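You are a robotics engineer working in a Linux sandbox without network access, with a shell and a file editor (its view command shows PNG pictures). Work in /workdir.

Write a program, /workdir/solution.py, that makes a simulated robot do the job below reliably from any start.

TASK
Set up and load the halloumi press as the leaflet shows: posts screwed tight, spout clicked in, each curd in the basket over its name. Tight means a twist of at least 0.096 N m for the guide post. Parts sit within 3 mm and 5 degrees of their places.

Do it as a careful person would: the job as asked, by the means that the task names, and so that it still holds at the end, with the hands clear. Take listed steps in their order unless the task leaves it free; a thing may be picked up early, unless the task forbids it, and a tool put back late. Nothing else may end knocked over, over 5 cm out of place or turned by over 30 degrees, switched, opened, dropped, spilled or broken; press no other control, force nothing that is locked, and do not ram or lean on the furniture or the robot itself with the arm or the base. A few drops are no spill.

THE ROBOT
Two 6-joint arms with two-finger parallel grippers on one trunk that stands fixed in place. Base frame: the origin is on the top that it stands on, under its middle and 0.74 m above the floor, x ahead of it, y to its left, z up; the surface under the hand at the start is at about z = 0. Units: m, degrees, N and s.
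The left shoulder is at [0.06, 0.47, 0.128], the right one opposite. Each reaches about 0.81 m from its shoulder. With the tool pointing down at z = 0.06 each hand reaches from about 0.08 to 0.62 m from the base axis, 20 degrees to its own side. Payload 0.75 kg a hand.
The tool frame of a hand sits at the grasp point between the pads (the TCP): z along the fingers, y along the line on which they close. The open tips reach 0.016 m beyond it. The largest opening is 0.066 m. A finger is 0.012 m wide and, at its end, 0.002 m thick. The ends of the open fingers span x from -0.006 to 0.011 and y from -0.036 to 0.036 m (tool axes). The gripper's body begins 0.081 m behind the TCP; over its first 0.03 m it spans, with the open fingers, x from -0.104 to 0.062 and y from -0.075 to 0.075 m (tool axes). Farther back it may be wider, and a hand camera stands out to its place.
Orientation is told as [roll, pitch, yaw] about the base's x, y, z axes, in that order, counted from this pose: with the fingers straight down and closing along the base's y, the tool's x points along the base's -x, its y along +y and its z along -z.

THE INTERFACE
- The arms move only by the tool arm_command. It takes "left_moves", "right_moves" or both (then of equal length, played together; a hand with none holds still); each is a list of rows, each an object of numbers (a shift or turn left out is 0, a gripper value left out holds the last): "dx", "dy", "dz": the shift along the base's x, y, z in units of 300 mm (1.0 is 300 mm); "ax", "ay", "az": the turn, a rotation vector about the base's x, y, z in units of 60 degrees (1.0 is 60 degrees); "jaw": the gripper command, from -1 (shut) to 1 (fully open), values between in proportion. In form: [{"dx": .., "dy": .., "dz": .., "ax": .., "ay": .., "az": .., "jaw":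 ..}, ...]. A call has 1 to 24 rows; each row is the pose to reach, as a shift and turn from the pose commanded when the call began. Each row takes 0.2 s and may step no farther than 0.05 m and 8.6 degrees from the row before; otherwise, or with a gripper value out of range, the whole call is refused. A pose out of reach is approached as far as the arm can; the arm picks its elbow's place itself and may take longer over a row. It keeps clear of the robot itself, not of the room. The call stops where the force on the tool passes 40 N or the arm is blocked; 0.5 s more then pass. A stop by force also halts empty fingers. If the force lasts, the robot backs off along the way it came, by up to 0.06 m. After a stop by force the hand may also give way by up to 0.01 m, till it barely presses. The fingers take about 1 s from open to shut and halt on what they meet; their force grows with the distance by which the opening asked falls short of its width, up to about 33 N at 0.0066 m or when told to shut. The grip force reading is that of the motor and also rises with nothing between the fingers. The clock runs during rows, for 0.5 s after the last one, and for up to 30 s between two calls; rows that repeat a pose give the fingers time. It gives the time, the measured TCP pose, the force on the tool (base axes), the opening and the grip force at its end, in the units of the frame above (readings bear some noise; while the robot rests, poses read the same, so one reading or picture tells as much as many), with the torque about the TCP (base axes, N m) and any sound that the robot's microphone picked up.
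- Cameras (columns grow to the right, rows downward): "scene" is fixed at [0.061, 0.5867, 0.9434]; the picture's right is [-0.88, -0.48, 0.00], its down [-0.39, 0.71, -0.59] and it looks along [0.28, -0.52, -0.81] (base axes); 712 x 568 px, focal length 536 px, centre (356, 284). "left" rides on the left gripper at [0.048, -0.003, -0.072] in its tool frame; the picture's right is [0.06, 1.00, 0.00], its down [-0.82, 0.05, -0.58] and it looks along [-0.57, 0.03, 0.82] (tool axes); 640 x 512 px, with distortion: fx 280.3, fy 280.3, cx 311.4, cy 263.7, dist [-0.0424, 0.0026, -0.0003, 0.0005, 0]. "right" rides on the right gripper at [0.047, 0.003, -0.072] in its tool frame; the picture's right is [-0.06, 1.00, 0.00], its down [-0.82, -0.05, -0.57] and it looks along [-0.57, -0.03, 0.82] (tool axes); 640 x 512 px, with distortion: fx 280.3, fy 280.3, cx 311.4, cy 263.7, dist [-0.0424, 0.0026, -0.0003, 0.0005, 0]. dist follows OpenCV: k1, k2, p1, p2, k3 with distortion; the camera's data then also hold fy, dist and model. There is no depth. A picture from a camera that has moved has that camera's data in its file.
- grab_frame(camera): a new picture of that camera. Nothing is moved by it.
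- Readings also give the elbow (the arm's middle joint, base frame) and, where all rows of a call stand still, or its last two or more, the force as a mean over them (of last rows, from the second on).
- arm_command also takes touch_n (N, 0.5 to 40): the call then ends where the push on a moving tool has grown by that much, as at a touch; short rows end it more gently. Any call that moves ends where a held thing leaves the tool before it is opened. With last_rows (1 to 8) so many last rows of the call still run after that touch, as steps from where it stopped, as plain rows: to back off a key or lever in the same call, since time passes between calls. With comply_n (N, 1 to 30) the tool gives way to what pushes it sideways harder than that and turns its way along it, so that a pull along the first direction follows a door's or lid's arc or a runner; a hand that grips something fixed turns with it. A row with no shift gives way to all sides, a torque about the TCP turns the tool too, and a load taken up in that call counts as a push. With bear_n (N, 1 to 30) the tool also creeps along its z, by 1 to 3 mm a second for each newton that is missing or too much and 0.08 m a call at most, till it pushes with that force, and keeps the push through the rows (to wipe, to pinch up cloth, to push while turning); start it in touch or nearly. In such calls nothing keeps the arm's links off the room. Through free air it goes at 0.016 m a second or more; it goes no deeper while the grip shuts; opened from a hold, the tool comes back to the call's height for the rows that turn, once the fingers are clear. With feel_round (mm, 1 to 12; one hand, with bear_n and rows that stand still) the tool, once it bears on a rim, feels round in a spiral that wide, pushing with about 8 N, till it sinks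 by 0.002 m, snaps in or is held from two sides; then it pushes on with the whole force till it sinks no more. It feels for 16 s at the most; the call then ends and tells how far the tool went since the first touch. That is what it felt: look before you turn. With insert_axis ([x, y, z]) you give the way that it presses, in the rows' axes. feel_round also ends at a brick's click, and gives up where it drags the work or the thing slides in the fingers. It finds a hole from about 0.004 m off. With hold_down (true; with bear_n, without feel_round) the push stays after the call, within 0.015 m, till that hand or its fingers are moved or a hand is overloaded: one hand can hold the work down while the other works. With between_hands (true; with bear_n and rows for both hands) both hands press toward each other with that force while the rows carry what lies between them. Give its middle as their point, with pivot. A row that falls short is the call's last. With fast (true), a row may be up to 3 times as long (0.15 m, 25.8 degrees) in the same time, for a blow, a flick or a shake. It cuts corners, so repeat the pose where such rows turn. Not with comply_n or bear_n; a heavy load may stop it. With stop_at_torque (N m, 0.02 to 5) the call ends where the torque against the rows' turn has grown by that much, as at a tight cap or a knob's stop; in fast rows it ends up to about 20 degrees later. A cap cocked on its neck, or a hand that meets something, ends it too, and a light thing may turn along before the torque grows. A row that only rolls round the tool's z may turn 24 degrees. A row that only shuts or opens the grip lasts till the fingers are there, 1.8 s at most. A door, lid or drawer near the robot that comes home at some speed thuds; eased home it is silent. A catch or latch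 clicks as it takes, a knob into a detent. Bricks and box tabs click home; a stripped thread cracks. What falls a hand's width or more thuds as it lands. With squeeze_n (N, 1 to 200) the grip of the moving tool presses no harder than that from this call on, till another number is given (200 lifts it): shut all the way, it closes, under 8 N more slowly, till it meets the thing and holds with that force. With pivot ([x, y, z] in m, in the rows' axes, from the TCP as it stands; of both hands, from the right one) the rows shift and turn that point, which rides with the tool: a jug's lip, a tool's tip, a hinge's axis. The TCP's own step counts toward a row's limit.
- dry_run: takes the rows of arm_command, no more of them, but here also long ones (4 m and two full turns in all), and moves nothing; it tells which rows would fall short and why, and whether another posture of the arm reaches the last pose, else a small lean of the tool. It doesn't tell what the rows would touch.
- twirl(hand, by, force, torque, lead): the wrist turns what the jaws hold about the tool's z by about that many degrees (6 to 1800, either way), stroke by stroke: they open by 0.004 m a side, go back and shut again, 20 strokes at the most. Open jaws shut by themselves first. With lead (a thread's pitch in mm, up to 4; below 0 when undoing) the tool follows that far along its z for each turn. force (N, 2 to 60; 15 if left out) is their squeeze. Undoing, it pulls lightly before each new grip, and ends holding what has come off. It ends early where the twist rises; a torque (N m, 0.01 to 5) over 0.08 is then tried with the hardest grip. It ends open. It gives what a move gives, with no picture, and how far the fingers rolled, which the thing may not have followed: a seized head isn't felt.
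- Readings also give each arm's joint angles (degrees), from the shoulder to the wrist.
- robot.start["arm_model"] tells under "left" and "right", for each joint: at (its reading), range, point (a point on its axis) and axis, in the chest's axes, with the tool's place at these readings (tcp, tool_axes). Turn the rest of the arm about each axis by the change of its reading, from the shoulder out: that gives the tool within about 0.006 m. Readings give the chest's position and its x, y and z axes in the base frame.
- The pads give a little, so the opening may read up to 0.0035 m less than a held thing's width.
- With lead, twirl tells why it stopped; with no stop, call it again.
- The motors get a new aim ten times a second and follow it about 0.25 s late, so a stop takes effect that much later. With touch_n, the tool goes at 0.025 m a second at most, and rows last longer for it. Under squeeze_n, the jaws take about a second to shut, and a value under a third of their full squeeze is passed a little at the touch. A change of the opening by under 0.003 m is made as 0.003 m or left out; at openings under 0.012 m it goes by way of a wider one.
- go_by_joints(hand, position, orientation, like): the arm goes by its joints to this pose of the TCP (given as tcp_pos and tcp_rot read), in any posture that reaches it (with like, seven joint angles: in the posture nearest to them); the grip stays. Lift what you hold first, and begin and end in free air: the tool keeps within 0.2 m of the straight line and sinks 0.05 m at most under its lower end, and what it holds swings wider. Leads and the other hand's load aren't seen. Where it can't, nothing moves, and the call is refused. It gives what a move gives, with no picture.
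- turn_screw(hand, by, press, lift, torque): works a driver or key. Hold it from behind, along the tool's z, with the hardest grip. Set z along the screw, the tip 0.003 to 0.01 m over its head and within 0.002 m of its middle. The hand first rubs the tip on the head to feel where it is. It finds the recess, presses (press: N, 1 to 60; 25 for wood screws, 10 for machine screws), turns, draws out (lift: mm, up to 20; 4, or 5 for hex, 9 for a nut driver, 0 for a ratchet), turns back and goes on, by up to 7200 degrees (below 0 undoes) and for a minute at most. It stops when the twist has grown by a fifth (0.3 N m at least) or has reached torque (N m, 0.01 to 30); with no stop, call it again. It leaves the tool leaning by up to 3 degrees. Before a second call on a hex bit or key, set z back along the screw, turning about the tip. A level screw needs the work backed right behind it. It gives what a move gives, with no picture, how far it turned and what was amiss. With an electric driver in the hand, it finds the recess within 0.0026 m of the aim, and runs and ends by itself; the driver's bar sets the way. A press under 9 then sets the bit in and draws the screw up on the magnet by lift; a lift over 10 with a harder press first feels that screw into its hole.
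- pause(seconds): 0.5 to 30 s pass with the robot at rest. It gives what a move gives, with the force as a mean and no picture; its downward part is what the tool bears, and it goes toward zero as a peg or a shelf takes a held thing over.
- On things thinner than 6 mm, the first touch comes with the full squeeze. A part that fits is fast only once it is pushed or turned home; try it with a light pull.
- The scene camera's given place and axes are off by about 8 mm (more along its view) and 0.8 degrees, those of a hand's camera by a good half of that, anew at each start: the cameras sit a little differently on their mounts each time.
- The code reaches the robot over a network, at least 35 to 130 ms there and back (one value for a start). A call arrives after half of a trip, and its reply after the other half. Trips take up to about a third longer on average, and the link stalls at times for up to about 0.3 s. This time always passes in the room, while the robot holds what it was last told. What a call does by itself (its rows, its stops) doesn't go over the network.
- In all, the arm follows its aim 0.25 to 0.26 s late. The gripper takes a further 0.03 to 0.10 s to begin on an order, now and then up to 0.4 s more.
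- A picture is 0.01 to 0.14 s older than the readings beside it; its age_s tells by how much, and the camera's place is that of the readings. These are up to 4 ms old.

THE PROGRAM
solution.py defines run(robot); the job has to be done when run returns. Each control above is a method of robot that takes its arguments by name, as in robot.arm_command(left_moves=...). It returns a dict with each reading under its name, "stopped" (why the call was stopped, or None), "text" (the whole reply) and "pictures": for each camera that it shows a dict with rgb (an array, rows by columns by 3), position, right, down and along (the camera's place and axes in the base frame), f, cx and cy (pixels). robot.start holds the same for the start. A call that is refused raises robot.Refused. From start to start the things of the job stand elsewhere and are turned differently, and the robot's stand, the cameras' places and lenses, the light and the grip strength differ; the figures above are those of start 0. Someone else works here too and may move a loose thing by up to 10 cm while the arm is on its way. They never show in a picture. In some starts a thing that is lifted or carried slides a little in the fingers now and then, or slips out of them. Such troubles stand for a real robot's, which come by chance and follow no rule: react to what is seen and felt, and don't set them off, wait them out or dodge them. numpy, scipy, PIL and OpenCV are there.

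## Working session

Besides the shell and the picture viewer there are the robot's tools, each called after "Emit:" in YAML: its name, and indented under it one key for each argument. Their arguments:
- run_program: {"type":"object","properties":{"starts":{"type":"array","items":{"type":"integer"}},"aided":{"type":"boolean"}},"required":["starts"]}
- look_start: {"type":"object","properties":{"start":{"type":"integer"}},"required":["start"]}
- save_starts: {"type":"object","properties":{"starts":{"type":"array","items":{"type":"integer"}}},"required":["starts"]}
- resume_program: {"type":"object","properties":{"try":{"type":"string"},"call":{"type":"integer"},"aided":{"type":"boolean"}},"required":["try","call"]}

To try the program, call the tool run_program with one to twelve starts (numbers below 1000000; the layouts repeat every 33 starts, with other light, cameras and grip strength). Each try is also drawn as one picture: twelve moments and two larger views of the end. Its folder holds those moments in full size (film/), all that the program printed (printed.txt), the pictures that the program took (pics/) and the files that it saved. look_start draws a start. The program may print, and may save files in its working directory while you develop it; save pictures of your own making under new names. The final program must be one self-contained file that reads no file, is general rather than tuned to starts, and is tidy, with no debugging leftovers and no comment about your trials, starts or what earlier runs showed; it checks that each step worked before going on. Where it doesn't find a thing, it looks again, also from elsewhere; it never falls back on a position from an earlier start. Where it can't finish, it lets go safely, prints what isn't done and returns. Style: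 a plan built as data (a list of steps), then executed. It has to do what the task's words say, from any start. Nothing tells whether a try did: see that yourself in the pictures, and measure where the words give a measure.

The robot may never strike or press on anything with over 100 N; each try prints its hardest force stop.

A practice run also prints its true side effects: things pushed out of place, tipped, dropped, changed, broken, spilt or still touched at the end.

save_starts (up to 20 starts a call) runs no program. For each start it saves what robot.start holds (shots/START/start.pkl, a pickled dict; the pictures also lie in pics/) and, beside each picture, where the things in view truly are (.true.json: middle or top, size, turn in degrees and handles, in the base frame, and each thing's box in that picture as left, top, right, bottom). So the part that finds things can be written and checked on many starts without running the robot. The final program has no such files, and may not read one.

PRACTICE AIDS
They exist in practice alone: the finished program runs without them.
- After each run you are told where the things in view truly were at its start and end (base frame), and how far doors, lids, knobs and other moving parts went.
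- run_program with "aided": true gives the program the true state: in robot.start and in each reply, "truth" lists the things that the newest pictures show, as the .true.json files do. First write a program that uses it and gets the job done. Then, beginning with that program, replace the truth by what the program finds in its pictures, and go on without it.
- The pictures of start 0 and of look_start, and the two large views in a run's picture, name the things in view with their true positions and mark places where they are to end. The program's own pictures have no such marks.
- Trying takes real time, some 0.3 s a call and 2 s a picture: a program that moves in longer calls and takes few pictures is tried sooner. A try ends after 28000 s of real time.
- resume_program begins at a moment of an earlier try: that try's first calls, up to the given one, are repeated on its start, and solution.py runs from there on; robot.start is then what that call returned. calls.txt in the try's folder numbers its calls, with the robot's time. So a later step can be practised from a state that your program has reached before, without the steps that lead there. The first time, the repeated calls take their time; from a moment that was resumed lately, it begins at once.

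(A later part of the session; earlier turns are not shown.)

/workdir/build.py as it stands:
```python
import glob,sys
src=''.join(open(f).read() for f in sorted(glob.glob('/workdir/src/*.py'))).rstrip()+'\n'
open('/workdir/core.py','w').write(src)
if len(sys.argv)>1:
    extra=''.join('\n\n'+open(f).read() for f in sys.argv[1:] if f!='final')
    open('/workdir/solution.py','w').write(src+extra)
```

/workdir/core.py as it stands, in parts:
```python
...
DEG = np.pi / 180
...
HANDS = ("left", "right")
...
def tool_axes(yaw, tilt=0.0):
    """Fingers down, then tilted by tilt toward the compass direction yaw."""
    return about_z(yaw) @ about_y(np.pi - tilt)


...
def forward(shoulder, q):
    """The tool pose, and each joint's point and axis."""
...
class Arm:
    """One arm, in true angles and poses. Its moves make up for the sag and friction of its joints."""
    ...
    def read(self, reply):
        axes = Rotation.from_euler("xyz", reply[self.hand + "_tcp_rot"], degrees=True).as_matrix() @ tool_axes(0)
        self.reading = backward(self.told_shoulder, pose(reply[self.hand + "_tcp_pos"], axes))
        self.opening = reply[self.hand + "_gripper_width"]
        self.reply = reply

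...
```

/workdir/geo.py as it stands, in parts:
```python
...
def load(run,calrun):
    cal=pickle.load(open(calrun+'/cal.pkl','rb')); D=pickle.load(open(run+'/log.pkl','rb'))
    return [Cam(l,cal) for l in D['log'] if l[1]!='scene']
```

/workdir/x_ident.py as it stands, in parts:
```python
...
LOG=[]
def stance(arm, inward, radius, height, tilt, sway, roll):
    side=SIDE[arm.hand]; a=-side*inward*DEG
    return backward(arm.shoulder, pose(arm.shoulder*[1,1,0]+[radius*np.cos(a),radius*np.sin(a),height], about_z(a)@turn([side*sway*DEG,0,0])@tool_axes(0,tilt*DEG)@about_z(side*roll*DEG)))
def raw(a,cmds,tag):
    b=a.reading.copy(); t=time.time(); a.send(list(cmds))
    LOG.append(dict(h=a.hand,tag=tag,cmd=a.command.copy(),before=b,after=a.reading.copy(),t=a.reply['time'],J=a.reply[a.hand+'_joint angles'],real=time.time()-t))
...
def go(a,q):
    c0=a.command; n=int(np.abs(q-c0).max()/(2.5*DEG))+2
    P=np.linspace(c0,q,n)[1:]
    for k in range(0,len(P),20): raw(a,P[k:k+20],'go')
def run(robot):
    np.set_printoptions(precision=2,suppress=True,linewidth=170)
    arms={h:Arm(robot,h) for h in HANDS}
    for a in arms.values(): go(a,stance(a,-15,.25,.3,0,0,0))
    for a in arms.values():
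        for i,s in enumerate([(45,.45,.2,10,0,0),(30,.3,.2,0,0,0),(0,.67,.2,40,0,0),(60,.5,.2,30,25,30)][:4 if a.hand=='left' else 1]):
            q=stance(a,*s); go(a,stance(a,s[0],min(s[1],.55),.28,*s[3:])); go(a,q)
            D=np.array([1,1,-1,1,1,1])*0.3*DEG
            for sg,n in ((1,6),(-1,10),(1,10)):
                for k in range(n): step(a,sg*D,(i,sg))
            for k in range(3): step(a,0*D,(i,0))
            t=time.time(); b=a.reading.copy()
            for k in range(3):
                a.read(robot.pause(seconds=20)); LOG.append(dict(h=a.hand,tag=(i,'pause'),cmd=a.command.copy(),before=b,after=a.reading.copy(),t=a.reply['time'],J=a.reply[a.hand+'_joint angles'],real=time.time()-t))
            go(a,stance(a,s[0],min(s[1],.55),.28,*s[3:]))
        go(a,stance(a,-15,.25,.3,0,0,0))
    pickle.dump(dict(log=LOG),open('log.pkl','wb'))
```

```bash
cd /workdir && cat > an10.py <<'EOF'
from core import *
import pickle,sys
np.set_printoptions(precision=2,suppress=True,linewidth=200,floatmode='fixed',sign=' ')
L=pickle.load(open(sys.argv[1]+'/log.pkl','rb'))['log']
for l in L:
    if l['tag']=='go': continue
    if l['h']=='right': continue
    print(l['tag'],'mv',np.degrees(l['after']-l['before']),'e',np.degrees(l['cmd']-l['after']),'%.1f'%l['real'])
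EOF
python3 an10.py runs/011_start1 | head -100
```

```text
(0, 1) mv [ 0.01  0.01  0.07  0.18  0.42  0.87] e [ 0.07 -1.00 -0.34  0.33 -0.47 -0.63] 0.6
(0, 1) mv [ 0.20 -0.04 -0.05  0.27  0.18  0.24] e [ 0.17 -0.66 -0.59  0.36 -0.35 -0.57] 0.6
(0, 1) mv [ 0.36  0.06 -0.10  0.26  0.03  0.30] e [ 0.11 -0.42 -0.79  0.41 -0.08 -0.57] 0.6
(0, 1) mv [ 0.36  0.28 -0.52  0.26  0.72  0.41] e [ 0.06 -0.40 -0.57  0.45 -0.50 -0.68] 0.8
(0, 1) mv [ 0.26  0.23 -0.11  0.29  0.07  0.10] e [ 0.10 -0.33 -0.76  0.45 -0.27 -0.49] 0.6
(0, 1) mv [ 0.21  0.27 -0.29  0.46  0.09  0.32] e [ 0.19 -0.30 -0.77  0.29 -0.06 -0.51] 0.6
(0, -1) mv [-0.00 -0.06  0.06 -0.25  0.02 -0.35] e [-0.11 -0.54 -0.53  0.25 -0.37 -0.46] 0.6
(0, -1) mv [-0.00  0.01 -0.02 -0.29 -0.37 -0.15] e [-0.41 -0.85 -0.21  0.24 -0.30 -0.60] 0.7
(0, -1) mv [-0.16  0.01 -0.04 -0.48 -0.15 -0.17] e [-0.54 -1.16  0.13  0.42 -0.45 -0.73] 0.5
(0, -1) mv [-0.22 -0.20  0.56 -0.32 -0.35 -0.56] e [-0.62 -1.27 -0.13  0.44 -0.40 -0.48] 0.6
(0, -1) mv [-0.35 -0.34  0.26 -0.31 -0.41  0.01] e [-0.57 -1.23 -0.09  0.45 -0.29 -0.79] 0.6
(0, -1) mv [-0.49 -0.24  0.26 -0.12 -0.02 -0.56] e [-0.38 -1.29 -0.05  0.27 -0.57 -0.53] 0.9
(0, -1) mv [-0.26 -0.41  0.46 -0.12 -0.65 -0.53] e [-0.42 -1.18 -0.21  0.10 -0.21 -0.31] 0.6
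(0, -1) mv [-0.33 -0.03 -0.13 -0.34  0.15 -0.35] e [-0.39 -1.45  0.22  0.14 -0.66 -0.26] 0.6
(0, -1) mv [-0.16 -0.43  0.47 -0.50 -0.54  0.06] e [-0.53 -1.32  0.06  0.34 -0.42 -0.62] 0.6
(0, -1) mv [-0.35 -0.31  0.39 -0.35 -0.49 -0.25] e [-0.48 -1.31 -0.03  0.39 -0.24 -0.67] 0.7
(0, 1) mv [-0.06 -0.03  0.04  0.28  0.50  0.06] e [-0.12 -0.98 -0.38  0.41 -0.43 -0.43] 0.6
(0, 1) mv [ 0.09 -0.06  0.05  0.54  0.02  0.36] e [ 0.09 -0.62 -0.73  0.18 -0.15 -0.49] 0.6
(0, 1) mv [ 0.25  0.04 -0.08  0.01  0.15  0.54] e [ 0.14 -0.36 -0.95  0.46  0.00 -0.73] 0.6
(0, 1) mv [ 0.33  0.21 -0.55  0.46  0.44  0.21] e [ 0.11 -0.27 -0.69  0.30 -0.14 -0.64] 0.7
(0, 1) mv [ 0.28  0.26 -0.13  0.21  0.16 -0.07] e [ 0.14 -0.23 -0.87  0.39 -0.00 -0.28] 0.6
(0, 1) mv [ 0.24  0.30 -0.43  0.33  0.42  0.47] e [ 0.19 -0.23 -0.74  0.35 -0.13 -0.45] 0.6
(0, 1) mv [ 0.45  0.14 -0.12  0.25  0.37  0.40] e [ 0.04 -0.07 -0.92  0.40 -0.20 -0.55] 0.6
(0, 1) mv [ 0.23  0.52 -0.46  0.26  0.32  0.38] e [ 0.11 -0.29 -0.76  0.45 -0.22 -0.62] 0.7
(0, 1) mv [ 0.38  0.33 -0.29  0.27  0.25  0.33] e [ 0.03 -0.32 -0.77  0.48 -0.17 -0.65] 0.6
(0, 1) mv [ 0.18  0.26 -0.39  0.48  0.40  0.20] e [ 0.15 -0.28 -0.68  0.29 -0.27 -0.55] 0.6
(0, 0) mv [ 0.08  0.06 -0.09 -0.11  0.03  0.10] e [ 0.07 -0.34 -0.59  0.41 -0.30 -0.66] 0.6
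(0, 0) mv [-0.02  0.00 -0.01  0.03  0.11 -0.22] e [ 0.09 -0.34 -0.58  0.37 -0.41 -0.43] 0.8
(0, 0) mv [ 0.01  0.03  0.04 -0.03 -0.28  0.21] e [ 0.07 -0.38 -0.63  0.41 -0.13 -0.64] 0.6
(0, 'pause') mv [ 0.18  0.07 -0.15 -0.10 -0.02 -0.00] e [-0.10 -0.45 -0.48  0.51 -0.11 -0.64] 7.9
(0, 'pause') mv [ 0.25  0.10 -0.18 -0.10 -0.02 -0.04] e [-0.17 -0.48 -0.45  0.51 -0.11 -0.61] 15.6
(0, 'pause') mv [ 0.28  0.10 -0.09 -0.10 -0.10 -0.01] e [-0.20 -0.47 -0.53  0.51 -0.03 -0.64] 23.0
(1, 1) mv [ 0.48 -0.05  0.03  0.22  0.22  0.95] e [-0.13 -0.61 -0.00  0.28 -0.19 -0.73] 0.7
(1, 1) mv [ 0.24  0.01  0.01  0.32  0.37  0.31] e [-0.07 -0.32 -0.32  0.26 -0.26 -0.73] 0.6
(1, 1) mv [ 0.39  0.08 -0.02  0.22  0.13  0.37] e [-0.16 -0.09 -0.60  0.35 -0.09 -0.81] 0.6
(1, 1) mv [ 0.17  0.29 -0.32  0.42  0.52 -0.06] e [-0.03 -0.08 -0.58  0.23 -0.31 -0.44] 0.5
(1, 1) mv [ 0.31  0.30 -0.24  0.14  0.23  0.70] e [-0.04 -0.08 -0.64  0.39 -0.23 -0.85] 0.5
(1, 1) mv [ 0.27  0.28 -0.24  0.43  0.33  0.15] e [-0.02 -0.07 -0.70  0.26 -0.27 -0.69] 0.6
(1, -1) mv [ 0.04  0.04 -0.08 -0.44 -0.33 -0.53] e [-0.35 -0.40 -0.33  0.41 -0.23 -0.46] 0.8
(1, -1) mv [-0.15 -0.05  0.04 -0.31 -0.28  0.07] e [-0.50 -0.66 -0.06  0.42 -0.25 -0.83] 0.6
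(1, -1) mv [-0.40 -0.33  0.27 -0.13 -0.24 -0.49] e [-0.41 -0.63 -0.04  0.24 -0.32 -0.65] 0.6
(1, -1) mv [-0.22 -0.26  0.25 -0.32 -0.39 -0.39] e [-0.49 -0.67  0.01  0.27 -0.23 -0.55] 0.6
(1, -1) mv [-0.28 -0.25  0.21 -0.22 -0.26 -0.45] e [-0.51 -0.73  0.10  0.18 -0.27 -0.40] 0.6
(1, -1) mv [-0.09 -0.31  0.41 -0.51 -0.39  0.07] e [-0.72 -0.72 -0.01  0.39 -0.18 -0.77] 0.6
(1, -1) mv [-0.74 -0.29  0.35 -0.11 -0.17 -0.73] e [-0.28 -0.73 -0.06  0.20 -0.31 -0.34] 0.7
(1, -1) mv [-0.24 -0.36  0.21 -0.31 -0.26 -0.40] e [-0.34 -0.67  0.03  0.21 -0.36 -0.23] 0.5
(1, -1) mv [-0.13 -0.13  0.08 -0.40 -0.15  0.12] e [-0.51 -0.84  0.26  0.31 -0.51 -0.66] 0.6
(1, -1) mv [-0.34 -0.46  0.40 -0.20 -0.36 -0.51] e [-0.47 -0.68  0.15  0.21 -0.45 -0.45] 0.6
(1, 1) mv [ 0.07  0.03 -0.05  0.10  0.23  0.36] e [-0.24 -0.41 -0.10  0.41 -0.38 -0.51] 0.6
(1, 1) mv [ 0.06 -0.05  0.08  0.40  0.08  0.51] e [-0.00 -0.07 -0.48  0.31 -0.16 -0.71] 0.6
(1, 1) mv [ 0.26  0.33 -0.12  0.31  0.39  0.22] e [ 0.04 -0.10 -0.66  0.30 -0.25 -0.63] 0.8
(1, 1) mv [ 0.30  0.15 -0.19  0.41  0.24  0.25] e [ 0.04  0.06 -0.77  0.19 -0.18 -0.58] 0.5
(1, 1) mv [ 0.31  0.39 -0.37  0.31  0.28  0.17] e [ 0.03 -0.03 -0.71  0.18 -0.16 -0.46] 0.6
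(1, 1) mv [ 0.31  0.30 -0.26  0.21  0.16  0.19] e [ 0.02 -0.02 -0.75  0.27 -0.02 -0.34] 0.5
(1, 1) mv [ 0.29  0.33 -0.42  0.22  0.49  0.48] e [ 0.03 -0.05 -0.63  0.35 -0.21 -0.52] 0.6
(1, 1) mv [ 0.29  0.28 -0.24  0.33  0.24  0.47] e [ 0.04 -0.03 -0.69  0.32 -0.15 -0.68] 0.6
(1, 1) mv [ 0.34  0.38 -0.47  0.32  0.48  0.12] e [-0.00 -0.11 -0.52  0.30 -0.33 -0.50] 0.8
(1, 1) mv [ 0.33  0.26 -0.18  0.34  0.19  0.51] e [-0.04 -0.07 -0.64  0.27 -0.23 -0.72] 0.6
(1, 0) mv [-0.03 -0.01 -0.05 -0.01 -0.04 -0.13] e [-0.01 -0.06 -0.59  0.28 -0.19 -0.59] 0.6
(1, 0) mv [ 0.04 -0.00  0.02 -0.10 -0.11  0.04] e [-0.05 -0.06 -0.61  0.38 -0.08 -0.63] 0.6
(1, 0) mv [ 0.02  0.08 -0.06  0.01  0.08  0.02] e [-0.07 -0.13 -0.55  0.38 -0.16 -0.65] 0.6
(1, 'pause') mv [ 0.18  0.01 -0.20 -0.11  0.10 -0.01] e [-0.25 -0.14 -0.35  0.48 -0.26 -0.65] 8.0
(1, 'pause') mv [ 0.24  0.02 -0.24 -0.11  0.12 -0.05] e [-0.31 -0.15 -0.31  0.48 -0.28 -0.60] 15.8
(1, 'pause') mv [ 0.28  0.09 -0.30 -0.11  0.22 -0.11] e [-0.35 -0.22 -0.25  0.48 -0.38 -0.55] 23.2
(2, 1) mv [ 0.06  0.63 -1.02  0.15  0.19  0.51] e [ 0.17 -0.63 -0.59  0.59  0.02 -0.66] 0.6
(2, 1) mv [ 0.31  0.49 -0.59  0.36  0.59  0.45] e [ 0.16 -0.81 -0.30  0.52 -0.27 -0.81] 0.6
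(2, 1) mv [ 0.26  0.29 -0.37  0.61  0.76 -0.17] e [ 0.20 -0.80 -0.23  0.22 -0.73 -0.34] 0.7
(2, 1) mv [ 0.42  0.35 -0.16  0.18 -0.41  0.47] e [ 0.08 -0.85 -0.37  0.33 -0.02 -0.51] 0.8
(2, 1) mv [ 0.19  0.27 -0.36  0.04  0.56  0.64] e [ 0.19 -0.82 -0.31  0.59 -0.28 -0.85] 0.5
(2, 1) mv [ 0.30  0.07  0.27  0.50 -0.17 -0.01] e [ 0.19 -0.59 -0.88  0.39  0.19 -0.54] 0.6
(2, -1) mv [ 0.01 -0.03  0.08 -0.18  0.07 -0.22] e [-0.12 -0.85 -0.67  0.28 -0.19 -0.62] 0.6
(2, -1) mv [-0.03  0.11  0.49 -0.39 -0.45 -0.55] e [-0.39 -1.26 -0.85  0.37 -0.04 -0.37] 0.6
(2, -1) mv [-0.20 -0.01 -0.22 -0.37  0.25 -0.05] e [-0.49 -1.56 -0.33  0.44 -0.59 -0.62] 0.6
(2, -1) mv [-0.36 -0.11  0.77 -0.01 -1.05 -0.53] e [-0.43 -1.75 -0.80  0.16  0.17 -0.39] 0.5
(2, -1) mv [-0.31 -0.14  0.23 -0.55  0.02  0.12] e [-0.42 -1.91 -0.72  0.41 -0.16 -0.81] 0.6
(2, -1) mv [-0.36 -0.76  0.79 -0.29 -0.52 -0.46] e [-0.36 -1.46 -1.21  0.40  0.06 -0.66] 0.6
(2, -1) mv [-0.26 -0.00 -0.45 -0.37  0.15 -0.17] e [-0.39 -1.75 -0.46  0.47 -0.39 -0.78] 0.8
(2, -1) mv [-0.24  0.03  0.00 -0.15 -0.25 -0.66] e [-0.46 -2.09 -0.17  0.32 -0.43 -0.43] 0.6
(2, -1) mv [-0.27 -0.60  0.75 -0.44 -0.56 -0.04] e [-0.49 -1.79 -0.62  0.47 -0.17 -0.69] 0.6
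(2, -1) mv [-0.45 -0.12  0.13 -0.47 -0.33 -0.24] e [-0.34 -1.97 -0.44  0.64 -0.14 -0.75] 0.6
(2, 1) mv [ 0.00 -0.08 -0.67  0.52  0.77  0.17] e [-0.04 -1.59 -0.07  0.42 -0.62 -0.63] 0.5
(2, 1) mv [ 0.03 -0.03  0.43  0.29 -0.38  0.42] e [ 0.23 -1.26 -0.81  0.44  0.07 -0.75] 0.6
(2, 1) mv [ 0.44  0.04 -0.14  0.02  0.30  0.10] e [ 0.09 -1.00 -0.97  0.72  0.07 -0.55] 0.6
(2, 1) mv [ 0.22  0.02 -0.83  0.68  0.71  0.43] e [ 0.17 -0.72 -0.44  0.34 -0.34 -0.67] 0.5
(2, 1) mv [ 0.36  0.01  0.10  0.44 -0.22  0.05] e [ 0.11 -0.43 -0.84  0.20  0.17 -0.42] 0.6
(2, 1) mv [ 0.28  0.37 -0.41 -0.13  0.63  0.61] e [ 0.13 -0.50 -0.73  0.63 -0.16 -0.73] 0.6
(2, 1) mv [ 0.31  0.84 -1.25  0.61  1.09 -0.05] e [ 0.12 -1.04  0.22  0.32 -0.94 -0.39] 0.6
(2, 1) mv [ 0.16 -0.03  0.70  0.13 -0.89  0.69] e [ 0.25 -0.71 -0.78  0.49  0.25 -0.77] 0.8
(2, 1) mv [ 0.40  0.34 -0.70  0.21  1.04  0.25] e [ 0.15 -0.75 -0.38  0.58 -0.49 -0.72] 0.6
(2, 1) mv [ 0.21  0.25 -0.36  0.57  0.17  0.13] e [ 0.24 -0.69 -0.32  0.31 -0.36 -0.55] 0.6
(2, 0) mv [ 0.11  0.12 -0.20 -0.11  0.29  0.07] e [ 0.14 -0.81 -0.11  0.42 -0.65 -0.62] 0.6
(2, 0) mv [ 0.01  0.09  0.74  0.02 -0.92 -0.18] e [ 0.12 -0.90 -0.86  0.40  0.27 -0.44] 0.7
(2, 0) mv [-0.01 -0.09  0.04  0.07  0.55  0.07] e [ 0.13 -0.80 -0.90  0.33 -0.28 -0.51] 0.5
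(2, 'pause') mv [ 0.13  0.13 -0.28 -0.08 -0.04 -0.03] e [ 0.00 -0.93 -0.62  0.40 -0.24 -0.48] 6.5
(2, 'pause') mv [ 0.14  0.04 -0.04 -0.01 -0.20 -0.13] e [-0.01 -0.84 -0.86  0.34 -0.09 -0.37] 14.4
(2, 'pause') mv [ 0.15 -0.03  0.14  0.04 -0.39 -0.24] e [-0.02 -0.77 -1.03  0.28  0.11 -0.26] 22.7
(3, 1) mv [ 0.03  0.12  0.10  0.01  0.35  0.91] e [-0.09 -0.29 -0.45  0.81 -0.40 -1.21] 0.5
(3, 1) mv [ 0.05  0.22  0.05  0.24  0.02  0.38] e [ 0.16 -0.22 -0.80  0.87 -0.12 -1.29] 0.6
(3, 1) mv [ 0.25  0.27 -0.47  0.40  0.41 -0.07] e [ 0.21 -0.19 -0.63  0.77 -0.23 -0.92] 0.6
(3, 1) mv [ 0.31  0.34 -0.15  0.23  0.11  0.39] e [ 0.20 -0.23 -0.78  0.84 -0.04 -1.01] 0.6
```

```bash
cd /workdir && cat > an10.py <<'EOF'
from core import *
import pickle,sys
np.set_printoptions(precision=2,suppress=True,linewidth=200,floatmode='fixed',sign=' ')
L=pickle.load(open(sys.argv[1]+'/log.pkl','rb'))['log']
for l in L:
    if l['tag']=='go': continue
    if l['h']=='right' or l['tag'][0] not in (0,2): continue
    J=np.array(l['J'])
    print(l['tag'],'J',J,'der',np.degrees(l['after']))
EOF
python3 an10.py runs/011_start1 | sed -n '20,64p'; cat kin.py
```

```text
(0, 1) J [45.10 11.30  0.00 82.40  0.30 77.50 -0.70] der [-45.11  11.26  82.46  -0.30  77.38   0.64]
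(0, 1) J [44.80 11.60  0.00 82.30  0.10 77.60 -0.60] der [-44.84  11.52  82.34  -0.09  77.54   0.58]
(0, 1) J [44.60 11.80  0.00 81.90 -0.30 78.00 -1.00] der [-44.59  11.82  81.91   0.25  77.96   1.05]
(0, 1) J [44.10 12.00  0.00 81.70 -0.50 78.40 -1.50] der [-44.14  11.97  81.79   0.50  78.33   1.45]
(0, 1) J [43.90 12.50  0.00 81.40 -0.80 78.70 -1.90] der [-43.91  12.49  81.33   0.75  78.65   1.82]
(0, 1) J [43.60 12.90  0.00 80.90 -1.10 79.00 -2.20] der [-43.53  12.81  81.04   1.02  78.90   2.15]
(0, 1) J [43.40 13.10  0.00 80.70 -1.50 79.30 -2.40] der [-43.35  13.08  80.65   1.51  79.30   2.35]
(0, 0) J [43.30 13.10  0.00 80.60 -1.40 79.30 -2.50] der [-43.27  13.14  80.56   1.39  79.33   2.46]
(0, 0) J [43.30 13.10  0.00 80.60 -1.40 79.40 -2.30] der [-43.29  13.14  80.55   1.43  79.45   2.23]
(0, 0) J [43.30 13.20  0.00 80.50 -1.40 79.30 -2.50] der [-43.27  13.17  80.60   1.39  79.16   2.44]
(0, 'pause') J [43.10 13.30  0.00 80.50 -1.30 79.20 -2.50] der [-43.10  13.24  80.45   1.29  79.15   2.44]
(0, 'pause') J [43.00 13.30  0.00 80.40 -1.30 79.20 -2.50] der [-43.03  13.27  80.42   1.29  79.14   2.41]
(0, 'pause') J [43.00 13.30  0.00 80.40 -1.30 79.20 -2.50] der [-43.00  13.27  80.50   1.29  79.06   2.44]
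(2, 1) J [-0.10 42.80  0.00 40.40  0.30 58.40 -1.10] der [ 0.13 42.76 40.56 -0.29 58.17  0.96]
(2, 1) J [-0.40 43.30  0.00 39.90 -0.20 58.80 -1.40] der [  0.44  43.25  39.97   0.08  58.76   1.41]
(2, 1) J [-0.70 43.50  0.00 39.60 -0.60 59.50 -1.30] der [  0.70  43.54  39.60   0.68  59.53   1.24]
(2, 1) J [-1.10 43.90  0.00 39.50 -0.90 59.10 -1.70] der [  1.12  43.89  39.44   0.87  59.12   1.71]
(2, 1) J [-1.30 44.20  0.00 38.90 -0.90 59.80 -2.40] der [  1.31  44.15  39.08   0.91  59.68   2.35]
(2, 1) J [-1.60 44.20  0.00 39.30 -1.30 59.50 -2.40] der [  1.61  44.23  39.35   1.41  59.51   2.34]
(2, -1) J [-1.60 44.20  0.00 39.40 -1.20 59.60 -2.20] der [  1.62  44.19  39.43   1.22  59.58   2.12]
(2, -1) J [-1.60 44.30  0.00 40.00 -0.80 59.10 -1.70] der [  1.59  44.30  39.92   0.83  59.13   1.57]
(2, -1) J [-1.40 44.20  0.00 39.80 -0.40 59.30 -1.70] der [  1.39  44.29  39.70   0.46  59.38   1.52]
(2, -1) J [-1.00 44.20  0.00 40.30 -0.50 58.50 -1.00] der [  1.03  44.19  40.47   0.44  58.33   0.99]
(2, -1) J [-0.80 44.10  0.00 40.60  0.20 58.50 -1.30] der [ 0.72 44.05 40.69 -0.11 58.35  1.11]
(2, -1) J [-0.40 43.30  0.00 41.50  0.40 57.90 -0.80] der [ 0.36 43.29 41.48 -0.40 57.83  0.66]
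(2, -1) J [-0.10 43.30  0.00 41.00  0.70 58.00 -0.50] der [ 0.09 43.29 41.03 -0.77 57.98  0.48]
(2, -1) J [  0.10  43.30   0.00  41.10   1.00  57.80   0.10] der [-0.14 43.33 41.04 -0.92 57.73 -0.17]
(2, -1) J [  0.40  42.70   0.00  41.80   1.30  57.20   0.20] der [-0.41 42.73 41.79 -1.37 57.17 -0.21]
(2, -1) J [  0.90  42.60   0.00  41.90   1.80  56.80   0.50] der [-0.86 42.61 41.91 -1.84 56.84 -0.45]
(2, 1) J [  0.90  42.50   0.00  41.20   1.30  57.70   0.20] der [-0.86 42.53 41.24 -1.32 57.61 -0.27]
(2, 1) J [ 0.80 42.50  0.00 41.60  1.10 57.30 -0.30] der [-0.83 42.50 41.67 -1.04 57.23  0.15]
(2, 1) J [ 0.40 42.50  0.00 41.60  1.00 57.60 -0.20] der [-0.39 42.54 41.54 -1.02 57.53  0.25]
(2, 1) J [ 0.10 42.50  0.00 40.80  0.40 58.20 -0.80] der [-0.17 42.56 40.71 -0.34 58.24  0.67]
(2, 1) J [-0.20 42.60  0.00 40.80 -0.10 58.00 -0.80] der [  0.19  42.57  40.80   0.10  58.02   0.72]
(2, 1) J [-0.40 42.90  0.00 40.40  0.00 58.70 -1.40] der [ 0.47 42.94 40.40 -0.03 58.65  1.33]
(2, 1) J [-0.80 43.70  0.00 39.30 -0.50 59.70 -1.40] der [  0.78  43.78  39.15   0.58  59.74   1.29]
(2, 1) J [-0.90 43.80  0.00 39.80 -0.80 59.00 -1.90] der [  0.95  43.75  39.85   0.71  58.84   1.97]
(2, 1) J [-1.30 44.10  0.00 39.20 -0.90 59.90 -2.20] der [  1.35  44.08  39.15   0.92  59.89   2.22]
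(2, 1) J [-1.60 44.40  0.00 38.70 -1.40 60.20 -2.50] der [  1.56  44.33  38.79   1.49  60.05   2.35]
(2, 0) J [-1.70 44.50  0.00 38.50 -1.40 60.50 -2.40] der [  1.66  44.45  38.58   1.38  60.35   2.42]
(2, 0) J [-1.70 44.50  0.00 39.30 -1.40 59.50 -2.30] der [  1.68  44.54  39.33   1.40  59.42   2.24]
(2, 0) J [-1.70 44.50  0.00 39.20 -1.40 60.10 -2.40] der [  1.67  44.44  39.36   1.47  59.97   2.31]
(2, 'pause') J [-1.80 44.50  0.00 39.20 -1.40 59.90 -2.30] der [  1.80  44.57  39.09   1.40  59.93   2.28]
(2, 'pause') J [-1.80 44.50  0.00 39.20 -1.40 59.90 -2.20] der [  1.81  44.48  39.33   1.46  59.78   2.17]
(2, 'pause') J [-1.80 44.50  0.00 39.20 -1.40 59.90 -2.20] der [  1.82  44.41  39.50   1.52  59.58   2.06]
import numpy as np
from scipy.spatial.transform import Rotation as Rot
R0=np.diag([-1.,1,-1])
def rot(rpy): return Rot.from_euler('xyz',rpy,degrees=True).as_matrix()@R0
def rv(w): return Rot.from_rotvec(w).as_matrix()
def logr(R): return Rot.from_matrix(R).as_rotvec()
J6=[0,1,3,4,5,6]
class Chain:
    def __init__(s,m,chest):
        s.at=np.radians(m['at'])[J6]; s.pt=np.array(m['point'])[J6]+chest; s.ax=np.array(m['axis'])[J6]
        s.ax/=np.linalg.norm(s.ax,axis=1)[:,None]
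        s.tcp=np.array(m['tcp'])+chest
        U,_,V=np.linalg.svd(np.array(m['tool_axes']).T); s.R=U@V
    def fk(s,q):
        R=np.eye(3); t=np.zeros(3); P=[];A=[]
        for i in range(6):
            p=R@s.pt[i]+t; a=R@s.ax[i]; P.append(p);A.append(a)
            Q=rv(a*(q[i]-s.at[i])); R=Q@R; t=Q@(t-p)+p
        return R@s.tcp+t,R@s.R,np.array(P),np.array(A)
    def jac(s,q):
        p,R,P,A=s.fk(q); return np.vstack([np.cross(A,p-P).T,A.T])
    def ik(s,p,R,q):
        q=q.copy()
        for _ in range(20):
            p0,Ra,P,A=s.fk(q); e=np.r_[p-p0,logr(R@Ra.T)]
            if np.abs(e).max()<1e-7:break
            q+=np.linalg.solve(np.vstack([np.cross(A,p0-P).T,A.T]),e)
        return q

def Rz(a): c,s=np.cos(a),np.sin(a); return np.array([[c,-s,0],[s,c,0],[0,0,1]])
def Ry(a): c,s=np.cos(a),np.sin(a); return np.array([[c,0,s],[0,1,0],[-s,0,c]])
LINK=np.array([[0,0,0],[0,0,0],[0.05955,0,0.3],[0,0,0.2],[0,0,0.1],[0,0,0.1047]]); TIP=0.095
SG={'right':np.ones(6),'left':np.array([-1,1,1,-1,1,-1.])}
BASE={'right':np.array([0.06,-0.47,0.128]),'left':np.array([0.06,0.47,0.128])}
def fk(q,h):
    R=np.eye(3); p=BASE[h].copy(); P=[];A=[];Rs=[]
    for i in range(6):
        p=p+R@LINK[i]; y=i in(1,2,4)
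        P.append(p);A.append(R[:,1] if y else R[:,2])
        R=R@(Ry(q[i]) if y else Rz(q[i])); Rs.append(R)
    return p+R[:,2]*TIP,R,np.array(P),np.array(A),Rs
def ik(p,R,q,h):
    q=q.copy()
    for _ in range(30):
        p0,Ra,P,A,_=fk(q,h); e=np.r_[p-p0,logr(R@Ra.T)]
        if np.abs(e).max()<1e-7:break
        q+=np.linalg.solve(np.vstack([np.cross(A,p0-P).T,A.T]),e)
    return q
def readq(r,h):
    return ik(np.array(r[h+'_tcp_pos']),rot(r[h+'_tcp_rot']),np.radians(r[h+'_joint angles'])[J6]*SG[h],h)
MASS=[(1,0.79,[0.02,0,0.22]),(2,0.32,[0,0,0.1]),(3,0.41,[0,0,0.05]),(4,0.115,[0,0,0.047]),(5,0.6,[-0.015,0,0.0])]
def grav(q,h):
    p,R,P,A,Rs=fk(q,h); t=np.zeros(6)
    for l,m,c in MASS:
        x=P[l]+Rs[l]@np.array(c)
        for j in range(l+1): t[j]+=A[j]@np.cross(x-P[j],[0,0,-9.81*m])
    return t
```

```bash
cd /workdir && python3 - <<'EOF'
s=open('x_ident.py').read()
s=s[:s.index('def run')]+'''
def run(robot):
    np.set_printoptions(precision=2,suppress=True,linewidth=170,floatmode='fixed',sign=' ')
    arms={h:Arm(robot,h) for h in HANDS}
    for a in arms.values(): go(a,stance(a,-15,.25,.3,0,0,0))
    a=arms['left']
    q=stance(a,20,.55,.2,25,0,0); go(a,q)
    c=a.command.copy(); W=np.r_[0,0,0,0,0,DEG]; D=np.r_[1,1,-1,1,1,1]*DEG
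    pats={'hold':[c]*3,'w.7':[c+.7*W,c],'w1.2':[c+1.2*W,c],'w3':[c+3*W,c],'w6':[c+6*W,c],'w1.2x':[c+1.2*W*(-1)**k for k in range(9)]+[c],
      'w3hold':[c+3*W,c,c,c,c],'d1':[c-D,c],'d2':[c-2*D,c],'d2slow':[c-2*D*k for k in np.linspace(1,0,10)],'d2hold':[c-2*D,c-2*D,c-2*D,c,c,c,c]}
    for n,p in pats.items():
        J=[]
        for k in range(8):
            raw(a,p,n); J.append(a.reading-c)
        J=np.degrees(J); print(n,'mean',J[1:].mean(0),'std',J[1:].std(0),'j4',J[:,4])
    T=forward(a.shoulder,c)[0]; J=[]
    rot=Rotation.from_matrix(T[:3,:3]@tool_axes(0).T).as_euler('xyz',degrees=True)
    for k in range(8):
        raw(a,[a.command-2*D],'x'); r=robot.go_by_joints(hand='left',position=T[:3,3].tolist(),orientation=rot.tolist()); a.read(r); a.command=c.copy(); J.append(a.reading-c)
    J=np.degrees(J); print('gbj','mean',J[1:].mean(0),'std',J[1:].std(0),'j4',J[:,4]); print(r['text'])
    pickle.dump(dict(log=LOG),open('log.pkl','wb'))
'''
open('x_ident2.py','w').write(s)
EOF
python3 build.py x_ident2.py
```

```text
(no output)
```

Emit:
run_program:
  starts: [1]

```text
start 1: the program ran to its end; ended at 157 s after 109 calls; force stops 0; side effects: none; picture: runs/012_start1/film.png
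truly, at the start (base frame, m): draining board middle [0.437, 0.057, 0.048], turned -87.0 degrees; whey cup middle [0.283, -0.1, 0.023], turned -99.0 degrees; rush basket middle [0.342, 0.306, 0.018], turned -139.0 degrees; plain curd middle [0.278, -0.189, 0.028], turned 23.0 degrees; curd follower middle [0.273, 0.394, 0.015], turned 154.0 degrees; rush basket middle [0.556, 0.487, 0.018], turned 112.0 degrees; mint curd middle [0.109, -0.135, 0.022], turned -20.0 degrees; curd follower middle [0.191, 0.302, 0.015], turned 118.0 degrees; rush basket middle [0.459, 0.32, 0.018], turned 70.0 degrees; plain curd middle [0.551, -0.199, 0.028], turned -87.0 degrees; curd follower middle [0.247, 0.496, 0.015], turned 71.0 degrees; rush basket middle [0.54, 0.295, 0.018], turned -90.0 degrees; chilli curd middle [0.713, -0.363, 0.022], turned -91.0 degrees; curd follower middle [0.663, 0.345, 0.015], turned 114.0 degrees; press beam middle [0.196, 0.036, 0.028], turned -93.0 degrees; press weight middle [0.274, -0.437, 0.015], turned 158.0 degrees
truly, at the end (base frame, m): draining board middle [0.437, 0.057, 0.048], turned -87.0 degrees; whey cup middle [0.283, -0.1, 0.023], turned -99.0 degrees; rush basket middle [0.342, 0.306, 0.018], turned -139.0 degrees; plain curd middle [0.278, -0.189, 0.028], turned 23.0 degrees; curd follower middle [0.273, 0.394, 0.015], turned 154.0 degrees; rush basket middle [0.556, 0.487, 0.018], turned 112.0 degrees; mint curd middle [0.109, -0.135, 0.022], turned -20.0 degrees; curd follower middle [0.191, 0.302, 0.015], turned 118.0 degrees; rush basket middle [0.459, 0.32, 0.018], turned 70.0 degrees; plain curd middle [0.551, -0.199, 0.028], turned -87.0 degrees; curd follower middle [0.247, 0.496, 0.015], turned 71.0 degrees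; rush basket middle [0.54, 0.295, 0.018], turned -90.0 degrees; chilli curd middle [0.713, -0.363, 0.022], turned -91.0 degrees; curd follower middle [0.663, 0.345, 0.015], turned 114.0 degrees; press beam middle [0.196, 0.036, 0.028], turned -93.0 degrees; press weight middle [0.274, -0.437, 0.015], turned 158.0 degrees
hold mean [ 0.30  0.23  0.74 -0.34  0.39  0.24] std [ 0.01  0.03  0.10  0.05  0.03  0.03] j4 [ 0.45  0.33  0.36  0.40  0.43  0.37  0.41  0.43]
w.7 mean [ 0.25  0.42  0.47 -0.43  0.45  0.61] std [ 0.02  0.03  0.02  0.08  0.13  0.11] j4 [ 0.40  0.58  0.60  0.60  0.43  0.32  0.32  0.30]
w1.2 mean [ 0.25  0.52  0.40 -0.31  0.26  0.66] std [ 0.03  0.02  0.03  0.11  0.13  0.14] j4 [ 0.31  0.31  0.31  0.28  0.19  0.17  0.06  0.50]
w3 mean [ 0.22  0.54  0.44 -0.39  0.17  0.64] std [ 0.01  0.02  0.04  0.09  0.09  0.08] j4 [ 0.06 -0.01  0.26  0.23  0.24  0.12  0.09  0.22]
w6 mean [ 0.21  0.63  0.35 -0.40  0.32  0.81] std [ 0.02  0.03  0.06  0.09  0.23  0.11] j4 [ 0.54  0.56  0.15  0.47 -0.15  0.40  0.32  0.51]
w1.2x mean [ 0.18  0.65  0.64 -0.36  0.09  0.53] std [ 0.02  0.02  0.13  0.12  0.20  0.13] j4 [ 0.05  0.31 -0.34  0.14  0.18  0.24 -0.01  0.14]
w3hold mean [ 0.16  0.69  0.38 -0.29  0.32  0.54] std [ 0.01  0.05  0.08  0.13  0.10  0.15] j4 [ 0.47  0.39  0.41  0.46  0.21  0.35  0.20  0.20]
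d1 mean [-0.16  0.70  0.51 -0.52  0.20 -0.12] std [ 0.03  0.03  0.30  0.14  0.39  0.19] j4 [ 0.04 -0.42  0.16  0.80 -0.03  0.37  0.60 -0.07]
d2 mean [-0.20  0.59  0.58 -0.68  0.27 -0.05] std [ 0.12  0.11  0.36  0.15  0.29  0.21] j4 [-0.02  0.18  0.67  0.07  0.09  0.77  0.05  0.05]
d2slow mean [-0.17  0.13  1.21 -0.57 -0.14  0.12] std [ 0.06  0.08  0.17  0.10  0.19  0.19] j4 [-0.17  0.28 -0.28 -0.28 -0.10 -0.26 -0.21 -0.09]
d2hold mean [-0.00  0.33  0.84 -0.40  0.16 -0.08] std [ 0.16  0.29  0.53  0.25  0.32  0.35] j4 [ 0.11  0.42  0.71  0.02  0.08  0.32 -0.17 -0.28]
gbj mean [-0.19  0.45  1.12 -0.18 -0.00 -0.37] std [ 0.06  0.07  0.15  0.17  0.16  0.20] j4 [-0.14 -0.32  0.09  0.16  0.18 -0.12  0.02 -0.02]
time: 156.9
left_tcp_pos: [0.5732, 0.2809, 0.1878]
left_tcp_rot: [-0.4, -23.4, -19.9]
left_wrist_force: [-9.5, 3.5, -4.0]
left_moment: [-0.19, -0.03, 0.1]
left_gripper_width: 0.0659
left_finger_force: 0.1
left_joint angles: [20.1, 22.1, 0.0, 70.3, 0.4, 64.3, 0.0]
left_elbow: [0.2181, 0.4121, 0.3841]
right_tcp_pos: [0.3022, -0.5359, 0.2988]
right_tcp_rot: [0.5, 0.7, -14.9]
right_wrist_force: [0.5, 0.6, -0.3]
right_moment: [0.01, 0.01, 0.0]
right_gripper_width: 0.0659
right_finger_force: 0.0
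right_joint angles: [-15.6, -18.5, 0.0, 95.6, 0.5, 103.7, -0.6]
right_elbow: [0.0228, -0.46, 0.4309]
chest position: [-0.0, -0.0001, 0.128]
chest axes: [[1.0, 0.0, 0.0], [0.0, 1.0, 0.0], [0.0, 0.0, 1.0]]
```

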